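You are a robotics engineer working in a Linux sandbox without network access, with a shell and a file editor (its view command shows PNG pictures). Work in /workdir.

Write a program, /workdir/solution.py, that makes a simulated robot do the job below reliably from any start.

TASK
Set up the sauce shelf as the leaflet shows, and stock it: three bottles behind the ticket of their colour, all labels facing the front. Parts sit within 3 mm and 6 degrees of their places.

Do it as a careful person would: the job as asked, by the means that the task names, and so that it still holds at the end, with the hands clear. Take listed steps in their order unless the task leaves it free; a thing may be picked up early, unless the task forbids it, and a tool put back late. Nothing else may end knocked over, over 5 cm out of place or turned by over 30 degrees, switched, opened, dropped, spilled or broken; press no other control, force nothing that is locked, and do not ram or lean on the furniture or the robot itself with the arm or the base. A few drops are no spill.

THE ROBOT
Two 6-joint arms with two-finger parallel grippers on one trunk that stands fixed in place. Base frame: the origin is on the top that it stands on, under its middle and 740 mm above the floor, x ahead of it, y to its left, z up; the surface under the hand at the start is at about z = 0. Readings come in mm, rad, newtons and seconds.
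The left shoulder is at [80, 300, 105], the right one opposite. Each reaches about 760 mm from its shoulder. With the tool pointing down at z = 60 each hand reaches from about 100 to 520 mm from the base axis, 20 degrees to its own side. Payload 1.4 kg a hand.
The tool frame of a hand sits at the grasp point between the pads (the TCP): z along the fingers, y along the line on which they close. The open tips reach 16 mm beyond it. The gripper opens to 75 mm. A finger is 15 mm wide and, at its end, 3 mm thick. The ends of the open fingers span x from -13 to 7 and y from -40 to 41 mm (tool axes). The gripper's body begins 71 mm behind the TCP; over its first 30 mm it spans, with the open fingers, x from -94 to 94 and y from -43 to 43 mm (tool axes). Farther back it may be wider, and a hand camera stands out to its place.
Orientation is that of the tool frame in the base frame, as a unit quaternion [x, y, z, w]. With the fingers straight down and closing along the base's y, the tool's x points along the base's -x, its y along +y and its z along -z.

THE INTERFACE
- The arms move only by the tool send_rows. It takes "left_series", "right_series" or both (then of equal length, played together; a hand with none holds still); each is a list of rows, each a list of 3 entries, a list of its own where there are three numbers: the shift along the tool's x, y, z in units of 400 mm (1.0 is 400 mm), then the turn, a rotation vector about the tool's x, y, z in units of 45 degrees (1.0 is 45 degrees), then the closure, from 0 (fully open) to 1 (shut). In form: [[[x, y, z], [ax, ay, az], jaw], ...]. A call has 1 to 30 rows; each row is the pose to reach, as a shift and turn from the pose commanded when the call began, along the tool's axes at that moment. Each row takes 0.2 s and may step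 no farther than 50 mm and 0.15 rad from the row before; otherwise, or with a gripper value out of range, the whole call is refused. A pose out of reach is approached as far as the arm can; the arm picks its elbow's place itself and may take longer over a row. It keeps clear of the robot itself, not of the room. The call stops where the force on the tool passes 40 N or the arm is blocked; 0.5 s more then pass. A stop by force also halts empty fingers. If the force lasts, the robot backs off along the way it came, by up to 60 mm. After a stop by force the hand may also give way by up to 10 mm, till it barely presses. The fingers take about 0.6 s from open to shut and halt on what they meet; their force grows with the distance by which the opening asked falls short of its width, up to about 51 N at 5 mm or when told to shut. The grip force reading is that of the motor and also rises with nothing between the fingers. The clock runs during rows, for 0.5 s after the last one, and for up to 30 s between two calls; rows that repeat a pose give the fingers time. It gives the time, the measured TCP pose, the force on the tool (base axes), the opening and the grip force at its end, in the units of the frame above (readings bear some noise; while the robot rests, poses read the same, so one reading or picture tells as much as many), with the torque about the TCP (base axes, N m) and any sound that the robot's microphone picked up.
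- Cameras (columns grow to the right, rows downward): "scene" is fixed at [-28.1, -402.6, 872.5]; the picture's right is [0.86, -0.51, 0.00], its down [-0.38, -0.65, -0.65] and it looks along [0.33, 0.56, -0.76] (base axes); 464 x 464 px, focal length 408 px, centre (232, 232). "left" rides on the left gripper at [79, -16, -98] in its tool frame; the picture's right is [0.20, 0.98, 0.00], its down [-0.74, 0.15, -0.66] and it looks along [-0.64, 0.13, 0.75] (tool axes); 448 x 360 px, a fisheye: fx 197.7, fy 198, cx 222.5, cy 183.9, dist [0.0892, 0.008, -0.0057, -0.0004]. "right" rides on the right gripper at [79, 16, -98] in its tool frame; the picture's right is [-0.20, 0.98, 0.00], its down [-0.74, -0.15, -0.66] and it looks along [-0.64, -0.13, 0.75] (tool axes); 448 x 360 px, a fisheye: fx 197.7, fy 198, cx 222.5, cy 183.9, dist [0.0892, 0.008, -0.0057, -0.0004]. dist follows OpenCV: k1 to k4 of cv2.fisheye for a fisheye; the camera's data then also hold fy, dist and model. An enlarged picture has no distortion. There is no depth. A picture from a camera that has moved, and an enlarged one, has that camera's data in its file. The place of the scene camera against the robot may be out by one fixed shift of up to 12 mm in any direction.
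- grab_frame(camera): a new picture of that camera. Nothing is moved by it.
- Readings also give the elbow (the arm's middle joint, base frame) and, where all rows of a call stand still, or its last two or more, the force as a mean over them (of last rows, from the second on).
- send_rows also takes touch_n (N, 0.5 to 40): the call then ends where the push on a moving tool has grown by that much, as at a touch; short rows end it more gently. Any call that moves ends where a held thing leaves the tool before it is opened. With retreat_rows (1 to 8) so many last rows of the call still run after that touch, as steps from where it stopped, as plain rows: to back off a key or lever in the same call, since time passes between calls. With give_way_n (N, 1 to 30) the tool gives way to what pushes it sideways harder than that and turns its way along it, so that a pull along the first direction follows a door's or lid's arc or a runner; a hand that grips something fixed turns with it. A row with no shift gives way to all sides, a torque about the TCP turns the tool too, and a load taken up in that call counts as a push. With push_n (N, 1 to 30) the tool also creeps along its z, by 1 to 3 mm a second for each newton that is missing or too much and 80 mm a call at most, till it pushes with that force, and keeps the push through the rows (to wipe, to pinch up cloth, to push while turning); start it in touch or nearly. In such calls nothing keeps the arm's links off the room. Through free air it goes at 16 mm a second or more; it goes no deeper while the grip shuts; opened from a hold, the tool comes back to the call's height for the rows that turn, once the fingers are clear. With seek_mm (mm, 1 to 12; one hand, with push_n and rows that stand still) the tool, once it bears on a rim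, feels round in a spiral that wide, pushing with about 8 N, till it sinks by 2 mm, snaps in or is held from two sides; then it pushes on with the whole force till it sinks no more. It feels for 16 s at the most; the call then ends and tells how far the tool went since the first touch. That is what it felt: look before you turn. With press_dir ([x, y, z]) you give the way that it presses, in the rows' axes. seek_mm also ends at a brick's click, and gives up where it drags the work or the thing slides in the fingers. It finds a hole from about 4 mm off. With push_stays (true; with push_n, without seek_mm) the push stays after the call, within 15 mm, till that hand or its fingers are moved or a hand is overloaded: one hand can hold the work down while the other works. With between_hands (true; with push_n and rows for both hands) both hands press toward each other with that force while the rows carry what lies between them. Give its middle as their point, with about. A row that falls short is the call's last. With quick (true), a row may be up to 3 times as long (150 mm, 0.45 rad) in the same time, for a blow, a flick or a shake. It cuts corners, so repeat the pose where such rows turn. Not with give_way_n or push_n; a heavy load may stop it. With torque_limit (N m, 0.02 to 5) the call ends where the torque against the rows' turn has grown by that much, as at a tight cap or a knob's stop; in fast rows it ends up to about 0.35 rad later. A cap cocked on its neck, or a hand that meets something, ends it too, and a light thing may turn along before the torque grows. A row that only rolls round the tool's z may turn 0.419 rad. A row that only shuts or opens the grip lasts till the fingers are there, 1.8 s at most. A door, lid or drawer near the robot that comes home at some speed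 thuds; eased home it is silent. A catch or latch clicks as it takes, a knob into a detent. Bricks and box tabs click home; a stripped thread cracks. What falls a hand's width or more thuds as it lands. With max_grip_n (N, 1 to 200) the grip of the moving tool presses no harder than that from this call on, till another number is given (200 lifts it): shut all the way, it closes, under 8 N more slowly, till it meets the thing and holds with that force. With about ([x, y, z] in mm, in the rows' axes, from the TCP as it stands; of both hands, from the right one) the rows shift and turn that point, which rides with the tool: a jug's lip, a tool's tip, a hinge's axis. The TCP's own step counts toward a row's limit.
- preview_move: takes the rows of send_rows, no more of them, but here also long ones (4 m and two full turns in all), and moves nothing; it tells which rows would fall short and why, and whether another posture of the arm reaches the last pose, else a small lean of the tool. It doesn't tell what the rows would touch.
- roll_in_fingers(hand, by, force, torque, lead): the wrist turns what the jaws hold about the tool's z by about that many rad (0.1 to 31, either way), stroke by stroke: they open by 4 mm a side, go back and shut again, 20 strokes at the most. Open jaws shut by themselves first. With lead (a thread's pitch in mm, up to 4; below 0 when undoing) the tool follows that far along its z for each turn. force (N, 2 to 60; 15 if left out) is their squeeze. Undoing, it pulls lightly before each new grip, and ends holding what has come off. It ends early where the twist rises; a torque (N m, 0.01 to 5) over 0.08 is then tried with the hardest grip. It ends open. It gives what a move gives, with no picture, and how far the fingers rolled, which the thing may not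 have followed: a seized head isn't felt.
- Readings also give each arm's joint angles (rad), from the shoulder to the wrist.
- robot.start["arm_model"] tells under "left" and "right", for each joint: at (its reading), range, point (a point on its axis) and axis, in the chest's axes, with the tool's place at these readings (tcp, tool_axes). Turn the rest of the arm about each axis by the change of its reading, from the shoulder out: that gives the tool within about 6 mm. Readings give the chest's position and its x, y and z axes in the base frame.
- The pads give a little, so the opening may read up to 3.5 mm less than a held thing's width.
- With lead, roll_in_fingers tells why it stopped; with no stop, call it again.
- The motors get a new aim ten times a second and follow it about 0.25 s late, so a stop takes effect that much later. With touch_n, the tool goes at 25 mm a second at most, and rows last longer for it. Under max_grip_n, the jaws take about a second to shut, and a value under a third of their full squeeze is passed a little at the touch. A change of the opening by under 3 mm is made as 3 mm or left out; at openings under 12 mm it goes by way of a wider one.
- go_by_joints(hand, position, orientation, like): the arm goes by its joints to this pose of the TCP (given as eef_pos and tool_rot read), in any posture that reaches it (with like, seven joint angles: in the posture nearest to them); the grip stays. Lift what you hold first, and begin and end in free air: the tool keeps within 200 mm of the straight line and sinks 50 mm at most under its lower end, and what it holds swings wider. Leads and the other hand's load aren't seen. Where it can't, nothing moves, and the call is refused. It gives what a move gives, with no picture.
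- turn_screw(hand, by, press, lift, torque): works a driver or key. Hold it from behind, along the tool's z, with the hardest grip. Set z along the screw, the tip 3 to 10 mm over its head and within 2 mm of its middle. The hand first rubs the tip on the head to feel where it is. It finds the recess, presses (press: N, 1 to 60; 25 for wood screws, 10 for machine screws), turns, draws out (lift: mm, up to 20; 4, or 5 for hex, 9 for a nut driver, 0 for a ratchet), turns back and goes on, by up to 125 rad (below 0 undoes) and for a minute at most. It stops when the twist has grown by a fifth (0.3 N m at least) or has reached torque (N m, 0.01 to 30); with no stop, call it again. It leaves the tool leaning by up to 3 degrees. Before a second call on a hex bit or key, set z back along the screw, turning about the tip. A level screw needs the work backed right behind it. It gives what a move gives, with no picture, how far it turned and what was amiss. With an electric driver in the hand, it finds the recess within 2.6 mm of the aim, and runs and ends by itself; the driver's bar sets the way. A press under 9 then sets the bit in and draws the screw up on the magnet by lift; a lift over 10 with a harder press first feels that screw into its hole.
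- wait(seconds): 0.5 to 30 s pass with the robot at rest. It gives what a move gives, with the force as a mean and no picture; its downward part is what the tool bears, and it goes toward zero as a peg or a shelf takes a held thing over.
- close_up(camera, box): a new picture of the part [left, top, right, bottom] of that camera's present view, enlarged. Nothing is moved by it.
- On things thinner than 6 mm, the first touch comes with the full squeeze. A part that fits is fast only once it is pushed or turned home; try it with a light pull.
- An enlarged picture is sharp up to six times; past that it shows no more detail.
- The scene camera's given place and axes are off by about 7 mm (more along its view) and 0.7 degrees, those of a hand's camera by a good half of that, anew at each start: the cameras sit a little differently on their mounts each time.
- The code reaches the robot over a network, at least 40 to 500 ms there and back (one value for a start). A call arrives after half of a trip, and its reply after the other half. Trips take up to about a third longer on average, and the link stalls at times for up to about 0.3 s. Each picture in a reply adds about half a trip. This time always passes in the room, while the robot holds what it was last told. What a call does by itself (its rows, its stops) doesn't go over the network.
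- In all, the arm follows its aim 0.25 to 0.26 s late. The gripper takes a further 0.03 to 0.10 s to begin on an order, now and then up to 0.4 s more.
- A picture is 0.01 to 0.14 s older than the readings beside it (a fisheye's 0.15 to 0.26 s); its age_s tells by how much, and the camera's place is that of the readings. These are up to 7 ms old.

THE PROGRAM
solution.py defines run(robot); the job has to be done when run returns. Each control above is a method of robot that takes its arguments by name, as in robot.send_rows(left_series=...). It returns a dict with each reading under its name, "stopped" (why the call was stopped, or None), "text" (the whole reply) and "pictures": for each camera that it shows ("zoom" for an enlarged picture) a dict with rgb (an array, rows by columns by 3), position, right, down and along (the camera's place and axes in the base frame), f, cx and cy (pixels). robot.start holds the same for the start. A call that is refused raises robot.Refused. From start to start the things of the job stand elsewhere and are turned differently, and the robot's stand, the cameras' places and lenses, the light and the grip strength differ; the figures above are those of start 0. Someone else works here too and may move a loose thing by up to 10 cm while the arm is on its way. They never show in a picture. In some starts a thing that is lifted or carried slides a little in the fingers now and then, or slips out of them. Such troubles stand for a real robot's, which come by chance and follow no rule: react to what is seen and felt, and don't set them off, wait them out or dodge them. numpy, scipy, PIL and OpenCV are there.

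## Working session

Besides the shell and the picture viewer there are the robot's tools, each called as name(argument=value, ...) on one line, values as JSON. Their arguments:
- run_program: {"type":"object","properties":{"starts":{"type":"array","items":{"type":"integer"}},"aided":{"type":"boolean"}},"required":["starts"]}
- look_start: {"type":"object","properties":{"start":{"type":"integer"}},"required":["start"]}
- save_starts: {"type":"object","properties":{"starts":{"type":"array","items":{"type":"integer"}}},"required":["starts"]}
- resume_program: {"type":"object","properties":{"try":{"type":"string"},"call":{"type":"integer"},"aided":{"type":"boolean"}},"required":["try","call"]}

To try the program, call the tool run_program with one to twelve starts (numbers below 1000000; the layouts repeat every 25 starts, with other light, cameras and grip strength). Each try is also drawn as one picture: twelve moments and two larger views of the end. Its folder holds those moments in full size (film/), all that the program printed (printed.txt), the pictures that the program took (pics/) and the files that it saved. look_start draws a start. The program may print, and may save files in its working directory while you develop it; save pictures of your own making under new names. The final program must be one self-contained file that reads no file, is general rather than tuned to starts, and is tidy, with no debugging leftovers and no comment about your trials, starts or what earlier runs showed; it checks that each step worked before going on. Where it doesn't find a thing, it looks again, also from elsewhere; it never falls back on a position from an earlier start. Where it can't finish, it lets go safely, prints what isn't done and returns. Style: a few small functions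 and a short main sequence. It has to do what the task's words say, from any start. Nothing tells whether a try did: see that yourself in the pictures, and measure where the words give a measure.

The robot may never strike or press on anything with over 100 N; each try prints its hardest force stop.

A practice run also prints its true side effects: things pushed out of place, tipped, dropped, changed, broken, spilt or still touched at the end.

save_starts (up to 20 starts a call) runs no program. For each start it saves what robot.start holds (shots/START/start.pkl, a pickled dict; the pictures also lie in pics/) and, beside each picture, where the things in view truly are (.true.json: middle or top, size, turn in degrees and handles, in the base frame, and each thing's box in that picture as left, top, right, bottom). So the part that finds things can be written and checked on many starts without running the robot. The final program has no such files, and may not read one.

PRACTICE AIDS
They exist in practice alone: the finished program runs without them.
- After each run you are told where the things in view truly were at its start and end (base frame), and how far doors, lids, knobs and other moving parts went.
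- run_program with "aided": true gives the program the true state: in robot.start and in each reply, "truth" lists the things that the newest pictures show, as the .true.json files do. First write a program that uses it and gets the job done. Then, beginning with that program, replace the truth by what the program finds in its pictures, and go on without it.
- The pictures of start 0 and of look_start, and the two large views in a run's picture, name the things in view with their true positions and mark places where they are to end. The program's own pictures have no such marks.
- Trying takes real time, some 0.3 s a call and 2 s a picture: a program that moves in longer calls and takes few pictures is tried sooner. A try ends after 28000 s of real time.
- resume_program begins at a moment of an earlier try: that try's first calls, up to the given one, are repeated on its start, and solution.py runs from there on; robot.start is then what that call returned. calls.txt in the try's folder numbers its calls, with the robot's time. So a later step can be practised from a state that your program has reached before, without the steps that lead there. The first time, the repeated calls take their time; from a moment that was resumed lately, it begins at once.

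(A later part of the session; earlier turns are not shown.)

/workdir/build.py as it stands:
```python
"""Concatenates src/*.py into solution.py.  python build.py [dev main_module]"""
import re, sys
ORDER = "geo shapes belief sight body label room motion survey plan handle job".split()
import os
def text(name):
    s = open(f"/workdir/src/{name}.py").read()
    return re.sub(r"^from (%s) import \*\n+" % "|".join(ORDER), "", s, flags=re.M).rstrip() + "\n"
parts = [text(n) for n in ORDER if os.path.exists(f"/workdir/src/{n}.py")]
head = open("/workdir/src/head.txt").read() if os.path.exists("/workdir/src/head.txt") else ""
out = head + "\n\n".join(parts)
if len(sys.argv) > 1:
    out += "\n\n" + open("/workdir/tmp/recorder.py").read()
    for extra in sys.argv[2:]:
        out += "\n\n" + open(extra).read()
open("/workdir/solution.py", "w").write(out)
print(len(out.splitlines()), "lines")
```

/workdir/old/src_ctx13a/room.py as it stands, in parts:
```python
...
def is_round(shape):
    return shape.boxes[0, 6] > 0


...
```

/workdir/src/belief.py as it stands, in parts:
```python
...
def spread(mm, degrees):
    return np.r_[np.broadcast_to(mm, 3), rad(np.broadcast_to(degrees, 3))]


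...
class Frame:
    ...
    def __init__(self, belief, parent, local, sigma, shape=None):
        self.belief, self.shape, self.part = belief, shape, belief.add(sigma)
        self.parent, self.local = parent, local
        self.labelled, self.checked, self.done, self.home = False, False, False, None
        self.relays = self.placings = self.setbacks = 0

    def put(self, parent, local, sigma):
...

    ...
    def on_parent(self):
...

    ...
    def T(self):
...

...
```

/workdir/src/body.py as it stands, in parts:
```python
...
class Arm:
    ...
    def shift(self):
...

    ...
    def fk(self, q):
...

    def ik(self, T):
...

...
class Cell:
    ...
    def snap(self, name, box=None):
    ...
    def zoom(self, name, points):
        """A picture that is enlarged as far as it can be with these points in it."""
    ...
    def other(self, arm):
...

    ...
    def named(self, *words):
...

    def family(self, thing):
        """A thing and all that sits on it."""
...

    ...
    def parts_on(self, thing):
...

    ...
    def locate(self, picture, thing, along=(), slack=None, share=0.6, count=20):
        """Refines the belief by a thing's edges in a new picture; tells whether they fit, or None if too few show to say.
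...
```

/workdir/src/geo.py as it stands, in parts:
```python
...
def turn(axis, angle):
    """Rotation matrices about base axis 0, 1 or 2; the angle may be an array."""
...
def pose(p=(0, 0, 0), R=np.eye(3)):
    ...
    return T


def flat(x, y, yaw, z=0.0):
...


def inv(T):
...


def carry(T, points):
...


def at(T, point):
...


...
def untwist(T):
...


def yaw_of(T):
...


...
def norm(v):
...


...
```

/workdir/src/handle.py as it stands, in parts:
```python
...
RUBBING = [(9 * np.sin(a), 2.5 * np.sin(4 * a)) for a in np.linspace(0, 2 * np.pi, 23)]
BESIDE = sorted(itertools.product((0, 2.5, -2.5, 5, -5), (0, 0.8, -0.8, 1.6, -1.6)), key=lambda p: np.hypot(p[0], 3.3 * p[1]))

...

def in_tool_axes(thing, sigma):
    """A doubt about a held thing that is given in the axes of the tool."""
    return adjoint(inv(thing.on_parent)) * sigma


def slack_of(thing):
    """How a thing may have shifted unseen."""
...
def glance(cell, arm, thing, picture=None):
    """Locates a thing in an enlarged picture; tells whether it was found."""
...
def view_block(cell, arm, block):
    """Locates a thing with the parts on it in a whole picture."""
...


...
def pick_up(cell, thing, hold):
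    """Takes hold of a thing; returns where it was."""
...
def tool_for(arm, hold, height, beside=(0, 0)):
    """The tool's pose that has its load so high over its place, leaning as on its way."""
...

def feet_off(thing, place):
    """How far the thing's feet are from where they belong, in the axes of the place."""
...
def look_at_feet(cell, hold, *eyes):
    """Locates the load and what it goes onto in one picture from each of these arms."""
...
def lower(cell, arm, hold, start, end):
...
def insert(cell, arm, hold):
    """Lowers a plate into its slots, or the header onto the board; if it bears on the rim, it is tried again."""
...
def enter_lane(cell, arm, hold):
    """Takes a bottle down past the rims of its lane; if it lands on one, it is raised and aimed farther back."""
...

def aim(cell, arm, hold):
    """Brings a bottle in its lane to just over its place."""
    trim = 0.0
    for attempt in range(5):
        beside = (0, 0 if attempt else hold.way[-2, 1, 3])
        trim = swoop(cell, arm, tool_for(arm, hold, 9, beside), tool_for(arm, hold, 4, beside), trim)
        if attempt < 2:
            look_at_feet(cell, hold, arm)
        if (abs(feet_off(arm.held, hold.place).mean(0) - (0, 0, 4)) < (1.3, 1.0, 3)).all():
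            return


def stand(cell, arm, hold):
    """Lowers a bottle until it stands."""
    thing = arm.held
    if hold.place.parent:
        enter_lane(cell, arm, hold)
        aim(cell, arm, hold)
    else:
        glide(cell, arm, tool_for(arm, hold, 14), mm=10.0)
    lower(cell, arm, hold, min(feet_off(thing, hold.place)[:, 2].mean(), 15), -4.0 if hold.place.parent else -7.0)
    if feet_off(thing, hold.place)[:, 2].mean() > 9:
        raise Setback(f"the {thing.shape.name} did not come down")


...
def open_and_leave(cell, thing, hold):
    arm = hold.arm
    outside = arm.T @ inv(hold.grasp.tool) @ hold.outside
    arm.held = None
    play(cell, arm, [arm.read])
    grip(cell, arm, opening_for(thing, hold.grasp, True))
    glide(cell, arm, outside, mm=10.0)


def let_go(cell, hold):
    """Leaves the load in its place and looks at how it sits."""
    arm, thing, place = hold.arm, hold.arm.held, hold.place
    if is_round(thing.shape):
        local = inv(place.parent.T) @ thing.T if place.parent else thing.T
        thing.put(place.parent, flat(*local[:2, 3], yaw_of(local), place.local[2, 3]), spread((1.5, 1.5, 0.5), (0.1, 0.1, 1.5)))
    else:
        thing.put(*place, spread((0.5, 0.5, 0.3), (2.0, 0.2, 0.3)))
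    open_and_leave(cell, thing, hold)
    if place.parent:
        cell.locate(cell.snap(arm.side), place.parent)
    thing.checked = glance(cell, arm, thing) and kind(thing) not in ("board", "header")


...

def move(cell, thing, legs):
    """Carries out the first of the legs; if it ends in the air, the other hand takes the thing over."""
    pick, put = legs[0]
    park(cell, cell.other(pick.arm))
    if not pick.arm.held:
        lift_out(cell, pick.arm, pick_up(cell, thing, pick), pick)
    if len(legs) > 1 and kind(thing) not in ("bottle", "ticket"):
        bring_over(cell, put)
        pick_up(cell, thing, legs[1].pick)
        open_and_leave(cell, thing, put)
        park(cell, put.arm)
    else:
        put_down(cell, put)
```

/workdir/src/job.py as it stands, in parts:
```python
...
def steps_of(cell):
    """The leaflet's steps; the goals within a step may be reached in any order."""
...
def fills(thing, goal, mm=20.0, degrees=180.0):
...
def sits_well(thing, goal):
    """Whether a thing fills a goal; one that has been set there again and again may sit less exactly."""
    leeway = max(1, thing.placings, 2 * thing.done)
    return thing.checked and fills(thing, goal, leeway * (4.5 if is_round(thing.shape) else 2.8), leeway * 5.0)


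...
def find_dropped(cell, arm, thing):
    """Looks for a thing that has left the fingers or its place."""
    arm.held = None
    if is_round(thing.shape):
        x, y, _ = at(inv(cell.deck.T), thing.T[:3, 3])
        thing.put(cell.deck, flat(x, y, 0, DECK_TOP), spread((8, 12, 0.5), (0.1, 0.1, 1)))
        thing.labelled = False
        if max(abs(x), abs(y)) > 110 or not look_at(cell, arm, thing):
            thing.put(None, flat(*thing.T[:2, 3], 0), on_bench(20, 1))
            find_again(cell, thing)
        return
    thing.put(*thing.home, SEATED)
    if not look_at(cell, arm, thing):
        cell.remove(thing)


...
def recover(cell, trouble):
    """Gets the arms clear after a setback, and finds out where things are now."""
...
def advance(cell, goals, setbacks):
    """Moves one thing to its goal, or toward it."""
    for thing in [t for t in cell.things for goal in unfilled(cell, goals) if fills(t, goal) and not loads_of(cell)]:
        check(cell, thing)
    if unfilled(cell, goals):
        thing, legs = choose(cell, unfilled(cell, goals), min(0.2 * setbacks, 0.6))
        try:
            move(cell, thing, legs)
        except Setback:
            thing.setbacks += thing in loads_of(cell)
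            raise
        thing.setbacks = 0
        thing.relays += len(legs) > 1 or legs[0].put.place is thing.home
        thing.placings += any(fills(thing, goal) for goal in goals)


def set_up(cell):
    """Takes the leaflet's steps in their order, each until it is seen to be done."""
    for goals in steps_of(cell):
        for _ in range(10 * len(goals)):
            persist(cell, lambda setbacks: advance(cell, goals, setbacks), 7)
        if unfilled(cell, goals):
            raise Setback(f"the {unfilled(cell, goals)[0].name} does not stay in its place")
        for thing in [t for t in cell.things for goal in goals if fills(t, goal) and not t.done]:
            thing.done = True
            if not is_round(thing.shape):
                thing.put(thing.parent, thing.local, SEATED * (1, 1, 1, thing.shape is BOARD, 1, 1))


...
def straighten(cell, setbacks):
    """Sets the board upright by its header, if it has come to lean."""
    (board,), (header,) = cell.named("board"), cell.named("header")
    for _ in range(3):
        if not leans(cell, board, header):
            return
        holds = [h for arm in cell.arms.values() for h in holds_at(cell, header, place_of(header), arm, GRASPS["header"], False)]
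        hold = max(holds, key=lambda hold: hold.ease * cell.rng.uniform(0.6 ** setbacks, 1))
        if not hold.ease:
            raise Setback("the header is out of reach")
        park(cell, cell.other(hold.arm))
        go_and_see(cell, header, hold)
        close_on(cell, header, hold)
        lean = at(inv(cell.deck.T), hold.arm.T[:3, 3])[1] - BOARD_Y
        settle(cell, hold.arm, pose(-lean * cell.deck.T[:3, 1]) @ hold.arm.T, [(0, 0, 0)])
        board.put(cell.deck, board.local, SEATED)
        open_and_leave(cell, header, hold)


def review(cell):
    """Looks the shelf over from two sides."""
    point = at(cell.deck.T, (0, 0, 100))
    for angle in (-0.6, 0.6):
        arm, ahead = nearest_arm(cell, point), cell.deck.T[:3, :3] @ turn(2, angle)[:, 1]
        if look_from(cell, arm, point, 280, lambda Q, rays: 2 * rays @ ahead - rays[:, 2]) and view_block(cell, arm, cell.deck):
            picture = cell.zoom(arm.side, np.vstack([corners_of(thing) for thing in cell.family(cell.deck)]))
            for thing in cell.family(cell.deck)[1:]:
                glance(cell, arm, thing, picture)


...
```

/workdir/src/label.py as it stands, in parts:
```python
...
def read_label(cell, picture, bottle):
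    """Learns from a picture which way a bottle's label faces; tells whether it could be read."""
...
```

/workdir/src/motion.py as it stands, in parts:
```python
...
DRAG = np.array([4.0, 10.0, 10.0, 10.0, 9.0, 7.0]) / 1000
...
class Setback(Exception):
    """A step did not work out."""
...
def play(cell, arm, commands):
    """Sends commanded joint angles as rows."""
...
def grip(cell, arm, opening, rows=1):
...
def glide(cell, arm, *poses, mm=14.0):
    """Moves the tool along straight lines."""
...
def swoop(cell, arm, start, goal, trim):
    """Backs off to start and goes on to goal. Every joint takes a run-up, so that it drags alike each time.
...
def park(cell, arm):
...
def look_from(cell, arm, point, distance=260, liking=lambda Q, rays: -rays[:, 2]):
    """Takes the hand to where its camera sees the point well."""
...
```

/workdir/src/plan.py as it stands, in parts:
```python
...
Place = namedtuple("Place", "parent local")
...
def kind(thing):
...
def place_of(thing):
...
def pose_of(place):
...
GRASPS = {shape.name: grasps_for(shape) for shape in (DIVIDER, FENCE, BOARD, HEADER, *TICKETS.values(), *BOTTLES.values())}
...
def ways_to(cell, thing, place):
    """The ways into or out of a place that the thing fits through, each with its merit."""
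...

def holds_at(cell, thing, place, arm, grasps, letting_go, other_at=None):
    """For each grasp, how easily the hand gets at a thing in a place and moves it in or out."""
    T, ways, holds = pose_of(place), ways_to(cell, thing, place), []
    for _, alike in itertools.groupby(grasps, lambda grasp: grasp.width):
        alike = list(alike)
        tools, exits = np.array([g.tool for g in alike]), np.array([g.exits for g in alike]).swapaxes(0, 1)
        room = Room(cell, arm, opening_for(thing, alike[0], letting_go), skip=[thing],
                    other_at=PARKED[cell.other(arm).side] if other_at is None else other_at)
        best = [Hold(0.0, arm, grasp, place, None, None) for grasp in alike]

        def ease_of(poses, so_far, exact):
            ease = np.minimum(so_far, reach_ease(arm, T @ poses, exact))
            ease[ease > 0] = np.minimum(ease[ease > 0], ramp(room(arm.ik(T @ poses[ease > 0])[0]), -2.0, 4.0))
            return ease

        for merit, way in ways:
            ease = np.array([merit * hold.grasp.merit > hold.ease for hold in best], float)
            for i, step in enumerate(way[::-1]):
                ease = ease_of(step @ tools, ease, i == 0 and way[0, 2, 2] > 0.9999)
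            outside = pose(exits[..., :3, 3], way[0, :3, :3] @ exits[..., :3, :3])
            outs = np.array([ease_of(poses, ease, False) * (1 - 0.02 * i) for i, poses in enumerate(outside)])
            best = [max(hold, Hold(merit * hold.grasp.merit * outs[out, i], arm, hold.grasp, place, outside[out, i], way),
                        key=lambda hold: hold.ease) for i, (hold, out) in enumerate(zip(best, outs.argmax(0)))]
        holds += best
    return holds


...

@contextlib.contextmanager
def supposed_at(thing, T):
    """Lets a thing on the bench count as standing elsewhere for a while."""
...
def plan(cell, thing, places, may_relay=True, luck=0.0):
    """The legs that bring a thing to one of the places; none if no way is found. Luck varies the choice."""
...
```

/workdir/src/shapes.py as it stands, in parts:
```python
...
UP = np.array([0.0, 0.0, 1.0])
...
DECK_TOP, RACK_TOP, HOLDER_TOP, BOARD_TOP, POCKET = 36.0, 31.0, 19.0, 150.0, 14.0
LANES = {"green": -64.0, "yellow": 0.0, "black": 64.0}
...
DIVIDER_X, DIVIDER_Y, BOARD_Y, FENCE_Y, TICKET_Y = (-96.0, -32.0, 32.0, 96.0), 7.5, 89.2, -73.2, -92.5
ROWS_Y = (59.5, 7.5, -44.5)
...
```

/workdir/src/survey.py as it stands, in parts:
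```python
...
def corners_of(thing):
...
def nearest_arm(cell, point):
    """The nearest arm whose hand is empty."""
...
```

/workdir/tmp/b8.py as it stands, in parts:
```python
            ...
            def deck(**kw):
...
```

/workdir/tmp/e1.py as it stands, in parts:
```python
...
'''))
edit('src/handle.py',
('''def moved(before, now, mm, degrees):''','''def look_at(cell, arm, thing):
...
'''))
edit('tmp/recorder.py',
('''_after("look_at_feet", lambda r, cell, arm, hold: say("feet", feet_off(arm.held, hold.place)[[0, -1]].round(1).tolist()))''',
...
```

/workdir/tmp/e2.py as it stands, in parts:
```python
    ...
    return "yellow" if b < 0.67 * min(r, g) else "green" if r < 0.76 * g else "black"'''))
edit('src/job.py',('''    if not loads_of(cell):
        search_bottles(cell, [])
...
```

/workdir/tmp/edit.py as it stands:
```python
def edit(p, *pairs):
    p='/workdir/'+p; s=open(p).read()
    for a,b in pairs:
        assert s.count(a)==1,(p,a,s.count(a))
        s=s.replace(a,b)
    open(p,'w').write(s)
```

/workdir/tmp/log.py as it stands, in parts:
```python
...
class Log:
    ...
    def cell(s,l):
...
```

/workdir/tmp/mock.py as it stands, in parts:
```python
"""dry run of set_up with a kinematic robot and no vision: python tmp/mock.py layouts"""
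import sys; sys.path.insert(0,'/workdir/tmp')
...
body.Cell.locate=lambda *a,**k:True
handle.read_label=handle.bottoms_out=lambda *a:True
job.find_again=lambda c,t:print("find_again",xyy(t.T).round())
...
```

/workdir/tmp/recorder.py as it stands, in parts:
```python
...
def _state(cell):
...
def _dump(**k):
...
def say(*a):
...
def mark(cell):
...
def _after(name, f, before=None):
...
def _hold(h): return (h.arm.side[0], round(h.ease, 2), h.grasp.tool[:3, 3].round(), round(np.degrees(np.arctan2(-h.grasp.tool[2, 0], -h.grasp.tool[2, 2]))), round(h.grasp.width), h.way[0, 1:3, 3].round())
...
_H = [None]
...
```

```bash
cd /workdir && python - <<'E'
import sys; sys.path.insert(0,'tmp')
from edit import edit
edit('src/belief.py',('''        self.labelled, self.checked, self.done, self.home = False, False, False, None
        self.relays = self.placings = self.setbacks = 0
''','''        self.labelled = self.checked = self.gauged = self.done = False
        self.relays = self.placings = self.shifts = self.setbacks = 0
        self.home = None
'''))
edit('src/plan.py',('''def holds_at(cell, thing, place, arm, grasps, letting_go, other_at=None):''','''def holds_at(cell, thing, place, arm, grasps, letting_go, other_at=None, ways=None):'''),
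('''pose_of(place), ways_to(cell, thing, place), []''','''pose_of(place), ways or ways_to(cell, thing, place), []'''),
('''@contextlib.contextmanager
def supposed_at''','''def easy_hold(cell, thing, way, luck):
    """A hold in which a thing can be moved a little way from where it is. Luck varies the choice."""
    holds = [hold for arm in cell.arms.values()
             for hold in holds_at(cell, thing, place_of(thing), arm, GRASPS[thing.shape.name], False, ways=[(1.0, way)])]
    hold = max(holds, key=lambda hold: hold.ease * cell.rng.uniform(1 - luck, 1))
    if not hold.ease:
        raise Setback(f"the {thing.shape.name} is out of reach")
    return hold


@contextlib.contextmanager
def supposed_at'''))
edit('src/handle.py',('''def aim(cell, arm, hold):
    """Brings a bottle in its lane to just over its place."""
    trim = 0.0
    for attempt in range(5):
        beside = (0, 0 if attempt else hold.way[-2, 1, 3])
        trim = swoop(cell, arm, tool_for(arm, hold, 9, beside), tool_for(arm, hold, 4, beside), trim)
        if attempt < 2:
            look_at_feet(cell, hold, arm)
        if (abs(feet_off(arm.held, hold.place).mean(0) - (0, 0, 4)) < (1.3, 1.0, 3)).all():
            return
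''','''def run_up(cell, arm, hold):
    """A step of the tool from which a swoop takes a bottle nearly straight down, so that it spares its neighbours."""
    tool, axis = tool_for(arm, hold, 0), carry(arm.held.on_parent, [0 * UP, 84 * UP])
    q, backs = arm.ik(tool)[0], cell.rng.choice((-1, 1), (4000, 6)) * cell.rng.uniform(1, 2.5, (4000, 6)) * (DRAG + 0.004)
    moves = (carry(arm.fk(q + backs), axis) - carry(tool, axis)) @ pose_of(hold.place)[:3, :3]
    back = backs[norm((moves - 5 * UP) * (0.5, 1.0, 0.4)).max(1).argmin()]
    return inv(tool) @ arm.fk(q + back + np.sign(back) * DRAG)


def aim(cell, arm, hold, look):
    """Brings a bottle in its lane to just over its place; the first swoops end higher and only serve to learn."""
    trim, back = 0.0, run_up(cell, arm, hold)
    for x, y, z in [(0, hold.way[-2, 1, 3], 4), (0, 0, 4)][not look:] + [(0, 0, HOVER)] * 3:
        tool = tool_for(arm, hold, z, (x, y))
        trim = swoop(cell, arm, tool @ back, tool, trim)
        if z == HOVER and (abs(feet_off(arm.held, hold.place).mean(0) - (x, y, z)) < (0.8, 0.8, 2)).all():
            return
        if z > HOVER and look:
            look_at_feet(cell, hold, arm)
'''),
('''    """Lowers a bottle until it stands."""
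    thing = arm.held
    if hold.place.parent:
        enter_lane(cell, arm, hold)
        aim(cell, arm, hold)
    else:
        glide(cell, arm, tool_for(arm, hold, 14), mm=10.0)
    lower(cell, arm, hold, min(feet_off(thing, hold.place)[:, 2].mean(), 15), -4.0 if hold.place.parent else -7.0)
''','''    """Lowers a bottle into its lane, or until it stands on the bench."""
    thing = arm.held
    if hold.place.parent:
        enter_lane(cell, arm, hold)
        aim(cell, arm, hold, look=True)
    else:
        glide(cell, arm, tool_for(arm, hold, 14), mm=10.0)
        lower(cell, arm, hold, min(feet_off(thing, hold.place)[:, 2].mean(), 15), -7.0)
'''),
('''    arm.held = None
    play(cell, arm, [arm.read])
    grip(''','''    arm.held = None
    if not (is_round(thing.shape) and hold.place.parent):
        play(cell, arm, [arm.read])
    grip('''),
('''        local = inv(place.parent.T) @ thing.T if place.parent else thing.T
        thing.put(place.parent, flat(*local[:2, 3], yaw_of(local), place.local[2, 3]), spread((1.5, 1.5, 0.5), (0.1, 0.1, 1.5)))
''','''        local = inv(place.parent.T) @ thing.T if place.parent else thing.T
        thing.put(place.parent, flat(*local[:2, 3], yaw_of(local), place.local[2, 3]), standing(1.5, 1.5))
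        thing.gauged = False
'''),
('''BESIDE = sorted''','''HOVER = 1.5
BESIDE = sorted'''),
('''def in_tool_axes(''','''def standing(mm, degrees):
    return spread((mm, mm, 0.1), (0.05, 0.05, degrees))


def in_tool_axes('''),
('''def move(cell, thing, legs):''','''def shift(cell, bottle, place):
    """Lifts a bottle just clear of the deck, and moves it by as much as it was measured to be off its place."""
    step = inv(bottle.on_parent) @ place.local
    hold = easy_hold(cell, bottle, np.array([pose(9 * UP), step, np.eye(4)]), 0.1 * bottle.shifts)
    park(cell, cell.other(hold.arm))
    pick_up(cell, bottle, hold)
    hold = hold._replace(place=Place(place.parent, bottle.home.local @ step))
    with contextlib.suppress(Setback):
        aim(cell, hold.arm, hold, look=False)
    let_go(cell, hold)


def move(cell, thing, legs):'''))
edit('src/job.py',('''    leeway = max(1, thing.placings, 2 * thing.done)
    return thing.checked and fills(thing, goal, leeway * (4.5 if is_round(thing.shape) else 2.8), leeway * 5.0)
''','''    leeway = max(1, thing.placings, 2 * thing.done, 2.5 * is_round(thing.shape))
    return thing.checked and fills(thing, goal, leeway * 2.8, leeway * 5.0)
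'''),
('''        thing.put(cell.deck, flat(x, y, 0, DECK_TOP), spread((8, 12, 0.5), (0.1, 0.1, 1)))
        thing.labelled = False
''','''        thing.put(cell.deck, flat(x, y, 0, DECK_TOP), standing(10, 1))
        thing.labelled = thing.gauged = False
'''),
('''def set_up(cell):''','''def cameras_on_shelf(cell):
    """Yields the names of cameras that see the shelf: the fixed one, then the hands' from three sides."""
    for arm in cell.arms.values():
        park(cell, arm)
    yield "scene"
    point = at(cell.deck.T, (0, DIVIDER_Y, 120))
    for ahead in np.array([(0.6, 0.4, -0.7), (0, 0.8, -0.6), (-0.6, 0.4, -0.7)]) @ cell.deck.T[:3, :3].T:
        arm = nearest_arm(cell, point - 120 * ahead)
        if look_from(cell, arm, point, 240, lambda Q, rays: 6 * rays @ ahead):
            yield arm.side


def views_of(cell, things):
    """Yields enlarged pictures of things on the deck, in which the deck has been located by its low parts."""
    low = [part for part in cell.parts_on(cell.deck) if kind(part) not in ("board", "header")]
    for name in cameras_on_shelf(cell):
        cell.locate(cell.snap(name), cell.deck, low, slack=slack_of(cell.deck))
        picture = cell.zoom(name, np.vstack([corners_of(thing) for thing in (cell.deck, *things)]))
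        if cell.locate(picture, cell.deck, low):
            yield picture


def gauge(cell, bottles):
    """Measures where bottles stand on the deck and how they are turned, as the median of several views."""
    spots, yaws, best = {b: [] for b in bottles}, {b: [] for b in bottles}, {b: b.on_parent for b in bottles}
    for picture in views_of(cell, bottles):
        for bottle in bottles:
            bottle.put(cell.deck, best[bottle], standing(2.5, 3.0))
            if cell.locate(picture, bottle, count=14):
                spots[bottle].append(bottle.on_parent[:2, 3])
                yaws[bottle] += [yaw_of(bottle.on_parent) for read in [read_label(cell, picture, bottle)] if read]
                best[bottle] = flat(*np.median(spots[bottle], 0), np.median(yaws[bottle] or yaw_of(best[bottle])), DECK_TOP)
            bottle.put(cell.deck, best[bottle], standing(0.6, 1.0))
    for bottle in bottles:
        bottle.gauged = True


def true_up(cell):
    """Measures the bottles in the lanes, and shifts those that are off; those in front first."""
    goals = [goal for goals in steps_of(cell) for goal in goals][::-1]
    stock = [(bottle, goal) for goal in goals for bottle in cell.named("bottle") if fills(bottle, goal)]
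    if not all(bottle.gauged for bottle, _ in stock):
        gauge(cell, [bottle for bottle, _ in stock])
    for bottle, goal in stock:
        if bottle.shifts < 4 and not fills(bottle, goal, 1.8 + 0.15 * bottle.shifts + 0.5 * bottle.done, 3.8):
            bottle.shifts += 1
            try:
                shift(cell, bottle, goal.places[0])
            except Setback as trouble:
                recover(cell, trouble)


def set_up(cell):'''),
('''        thing.placings += any(fills(thing, goal) for goal in goals)
''','''        thing.placings += any(fills(thing, goal) for goal in goals)
    else:
        true_up(cell)
'''),
('''        holds = [h for arm in cell.arms.values() for h in holds_at(cell, header, place_of(header), arm, GRASPS["header"], False)]
        hold = max(holds, key=lambda hold: hold.ease * cell.rng.uniform(0.6 ** setbacks, 1))
        if not hold.ease:
            raise Setback("the header is out of reach")
''','''        hold = easy_hold(cell, header, np.array([np.eye(4)] * 2), 1 - 0.6 ** setbacks)
'''),
('''    """Looks the shelf over from two sides."""
    point = at(cell.deck.T, (0, 0, 100))
    for angle in (-0.6, 0.6):
        arm, ahead = nearest_arm(cell, point), cell.deck.T[:3, :3] @ turn(2, angle)[:, 1]
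        if look_from(cell, arm, point, 280, lambda Q, rays: 2 * rays @ ahead - rays[:, 2]) and view_block(cell, arm, cell.deck):
            picture = cell.zoom(arm.side, np.vstack([corners_of(thing) for thing in cell.family(cell.deck)]))
            for thing in cell.family(cell.deck)[1:]:
                glance(cell, arm, thing, picture)
''','''    """Looks over the shelf's parts once more."""
    for picture in views_of(cell, cell.parts_on(cell.deck)):
        for part in cell.parts_on(cell.deck):
            cell.locate(picture, part, slack=slack_of(part), count=14)
'''))
E
grep -n "def nearest_arm" -B2 -A4 src/survey.py; sed -n 60,142p src/room.py
```

```text
16-
17-
18:def nearest_arm(cell, point):
19-    """The nearest arm whose hand is empty."""
20-    return min(cell.arms.values(), key=lambda arm: (arm.held is not None, norm(point - BASE[arm.side])))
21-
22-
        solids = [(t.T, t.shape.boxes) for t in cell.things if t not in skip and t is not arm.held]
        solids += [*cell.bounds.values(), arm_boxes(other, other.q if other_at is None else other_at)]
        self.axes = np.vstack([np.tile(T[:3, :3], (len(boxes), 1, 1)) for T, boxes in solids])
        self.middle = np.vstack([carry(T, boxes[:, :3]) for T, boxes in solids])
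        self.size = np.vstack([boxes[:, 3:] for _, boxes in solids])
        self.reach = (abs(self.axes) @ self.size[:, :3, None])[..., 0] + FAR

    def __call__(self, Q):
        return np.concatenate([np.zeros(0)] + [self.spare(Q[i:i + 40]) for i in range(0, len(Q), 40)])

    def spare(self, Q):
        centres, radii = self.arm.balls(Q, self.gap)
        centres = np.concatenate([centres, carry(self.arm.fk(Q), self.points)], 1)
        radii, worth = np.pad(radii + NEED, (0, len(self.points))), np.r_[WORTH, np.ones(len(self.points))]
        room = np.minimum(centres[..., 2] - radii, FAR)
        low, high = centres.min(0) - radii[:, None], centres.max(0) + radii[:, None]
        ball, solid = (abs((low + high)[:, None] / 2 - self.middle) < (high - low)[:, None] / 2 + self.reach).all(2).nonzero()
        if len(ball):
            local = (centres[:, ball].swapaxes(0, 1) - self.middle[solid, None]) @ self.axes[solid]
            far = from_boxes(local, self.size[solid, None, :3], self.size[solid, 3:]) - radii[ball, None]
            balls_near, first = np.unique(ball, return_index=True)
            room[:, balls_near] = np.minimum(room[:, balls_near], np.minimum.reduceat(far, first).T)
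        own, hand = chain(self.arm.side, Q)[1], np.r_[:GROUPS[4], len(NEED):len(radii)]
        for a, b, radius in ((own[:, 0] * [1, 1, 0], own[:, 0], 50), (own[:, 0], own[:, 1], 45)):
            room[:, hand] = np.minimum(room[:, hand], from_segment(centres[:, hand], a, b) - radii[hand] - radius)
        return (room * worth).min(1)


def way_length(a, b):
    return norm((a - b) * SWING)


def route(room, start, end, rng, efforts=(250, 500, 1000)):
    """Joint positions that lead from start to end with room to spare, or None."""
    arm, ends = room.arm, np.array([start, end])
    at_ends = np.minimum(room(ends) - 1.5, 4.0)

    def free(Q):
        fits = room(Q) >= np.minimum((at_ends + 0.15 * way_length(Q[:, None], ends)).min(1), 18.0)
        if room.load:
            upright = (arm.fk(np.vstack([ends, Q])) @ room.load.in_hand)[:, 2, 2]
            fits &= upright[2:] > min(0.75, upright[:2].min() - 0.1)
        return fits

    def joined(a, b):
        Q = np.linspace(a, b, int(way_length(a, b) / 10) + 2)
        return free(Q[1::5]).all() and free(Q).all()

    if joined(start, end):
        return [end]
    first = arm.fk(start)
    line = [first @ twist(untwist(inv(first) @ arm.fk(end)) * share) for share in np.linspace(0, 1, 7)]
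    line = arm.ik(np.array([raised(T, height) for T in line for height in (0, 40, 90)]))[0]
    over = [np.r_[q[0], posture + arm.error[1:4], q[4:]] for q in np.linspace(start, end, 4) for posture in RAISED]
    for count in efforts:
        along = np.clip(rng.uniform(-0.5, 1.5, (count, 1)), 0, 1)
        noise = rng.normal([0, -0.7, -0.1, 0.2, 0, 0], 0.8, (count, 6)) * rng.uniform(0.04, 0.5, (count, 1))
        nodes = np.clip(start + along * (end - start) + noise, LOW + 0.06 + arm.error, HIGH - 0.06 + arm.error)
        nodes = np.vstack([line, over, nodes])
        nodes = nodes[(arm.ik(arm.fk(nodes))[1] > 0.03) & (abs(arm.ik(arm.fk(nodes))[0] - nodes) < 0.01).all(1)]
        nodes = np.vstack([ends, nodes[free(nodes)][:20 + count // 4]])
        cost, known = way_length(nodes[:, None], nodes) + 40, set()
        for _ in range(count):
            before = dijkstra(csr_matrix(cost), indices=0, return_predecessors=True)[1]
            if before[1] < 0:
                break
            path = [1]
            while path[0]:
                path.insert(0, before[path[0]])
            for i, j in zip(path, path[1:]):
                if (i, j) not in known and not joined(nodes[i], nodes[j]):
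                    cost[i, j] = cost[j, i] = 0
                    for k in (i, j):
                        cost[k] *= 1.2 ** (k > 1)
                    break
                known.add((i, j))
            else:
                return list(nodes[path[1:]])
    return None
```

```bash
cd /workdir && python - <<'E'
import sys; sys.path.insert(0,'tmp')
from edit import edit
edit('src/job.py',('''                yaws[bottle] += [yaw_of(bottle.on_parent) for read in [read_label(cell, picture, bottle)] if read]
''','''                if read_label(cell, picture, bottle):
                    yaws[bottle].append(yaw_of(bottle.on_parent))
'''),
('''            bottle.shifts += 1
''','''            bottle.shifts, bottle.gauged = bottle.shifts + 1, False
'''))
open('tmp/recorder.py','a').write('''def _off(b): p = b.on_parent; return np.r_[p[0, 3] - LANES[b.shape.name.split()[0]], p[1, 3] - min(ROWS_Y, key=lambda y: abs(y - p[1, 3])), np.degrees(yaw_of(p))].round(1)
def _tag(b): return b.shape.name[0] + str(int(np.argmin([abs(y - b.on_parent[1, 3]) for y in ROWS_Y])))
_after("aim", lambda *a, **k: None, lambda cell, arm, hold, **k: _H.__setitem__(0, hold))
_after("gauge", lambda r, cell, bs: (say("GAUGE", *[f"{_tag(b)}{_off(b)}" for b in bs]), _dump(kind="gauge", state=_state(cell))), lambda cell, bs: mark(cell))
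_after("shift", lambda *a: None, lambda cell, b, place: (say("SHIFT", _tag(b), _off(b)), _dump(kind="shift", tag=_tag(b), off=_off(b))))
_after("easy_hold", lambda r, *a: say("EASY", _hold(r)))
''')
edit('tmp/mock.py',("handle.read_label=handle.bottoms_out=lambda *a:True","job.read_label=handle.read_label=handle.bottoms_out=lambda *a:True\n_g=job.gauge\ndef gauge(c,bs):\n    _g(c,bs)\n    for b in bs:\n        if b.shifts<1+b.done: b.local=b.local@flat(3,0,.1)\njob.gauge=gauge\n_sh=job.shift\ndef shift(c,b,p):\n    _sh(c,b,p); OUT.append('s'+str(untwist(inv(p.local)@b.on_parent)[[0,1]].round(1)))\njob.shift=shift"))
E
cd tmp && (timeout 550 python mock.py 0 & timeout 550 python mock.py 22; wait)
```

```text
The shelf is set up and stocked.
0 D.99Ll20x0.99 D.99Ll10x0.99 D.99Ll10x0.99 D.99Ll10x0.99 B.71Ll10x-29z95.71 H.76Ll40x-61>Rl70x0.86 H.00Rl70x-0.86 F.99Ll20x0.99 T.96Ll-0x0.70 T.96Ll-0x0.70 T.95Ll10x0.66 B.92Ll50.92 B.92Ll50.92 B.98Rl30>Ll50.92 B.92Ll50.92 s[-0.4  0.4] s[ 0.  -0.1] s[-0.1 -0.3] B.95Rl40.95 B.88Ll30.98 B.84Ll45.93 s[-0.2 -0.6] s[0.  0.3] s[-0.3 -0.1] s[0.2 0.2] s[ 0.  -0.4] s[0.  0.3] B.85Rl40.55 B.71Rl50.51 B.88Rl60>Ll35.58 B.97Ll35.58 s[0.2 0.8] s[ 0.1 -0.3] s[-0.7  0. ] s[-0.3  0.4] s[-0.3 -0.1] s[-0.4  0.5] calls 468 rows 3788 pics 278 [41.41  0.13] 81s
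find_again [266. 582. -14.]
Setback: the left arm stopped short (held back)
The shelf is set up and stocked.
22 D.99Ll10x0.99 D.99Ll10x0.99 D.99Ll10x0.99 D.99Ll10x0.99 B.55Ll50x0z120>Rl70x58z95.68 B.00Rl70x58z95.68 H.86Ll10x31>Rl80x-61.66 H.00Rl80x-61.66 H.00Rl80x-61.66 F.99Ll20x0.99 T.96Ll-0x0.70 T.99Ll20x0.59 T.94Ll-10x0.53 B.82Ll-0.60 B.82Ll-0.60 B.98Ll30>Ll-0.60 B.82Ll-0.60 s[ 0.3 -0.4] s[0.1 0.2] s[-0.3 -0. ] B.95Rl40>Ll30.96 B.98Ll30.96 B.98Rl30>Ll30.96 B.89Ll30.98 B.80Ll-10.52 s[0.2 0.3] s[ 0.6 -0. ] s[-0.6  0.2] s[0.4 0.1] s[0.4 0.3] s[-0. -0.] B.93Rl45>Ll30.59 B.98Ll30.59 B.97Ll35>Ll20.59 B.89Ll20.59 B.95Ll40>Ll20.59 B.89Ll20.59 s[-0.4  0.3] s[-0.8 -0.3] s[0.4 0.1] s[-0.1 -0.2] s[0.1 0.7] s[-0.8 -0.2] calls 552 rows 4521 pics 294 [44.21  0.13] 100s
```

```bash
cd /workdir && python - <<'E'
import sys; sys.path.insert(0,'tmp')
from edit import edit
edit('src/job.py',('''    except Setback as trouble:
        print("Given up:", trouble)
''','''    except Exception as trouble:
        print("Given up:", trouble)
'''))
open('tmp/recorder.py','a').write('''def _traced(name):
    g = globals()[name]
    def w(*a, **k):
        try: return g(*a, **k)
        except Setback: raise
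        except Exception: say("CRASH", _tb.format_exc()); raise
    globals()[name] = w
for _n in ("survey", "set_up", "review", "straighten"): _traced(_n)
''')
E
python build.py dev && python -c "import ast;ast.parse(open('solution.py').read())" && cp -r src old/src_ctx14a
```

```text
2590 lines
```

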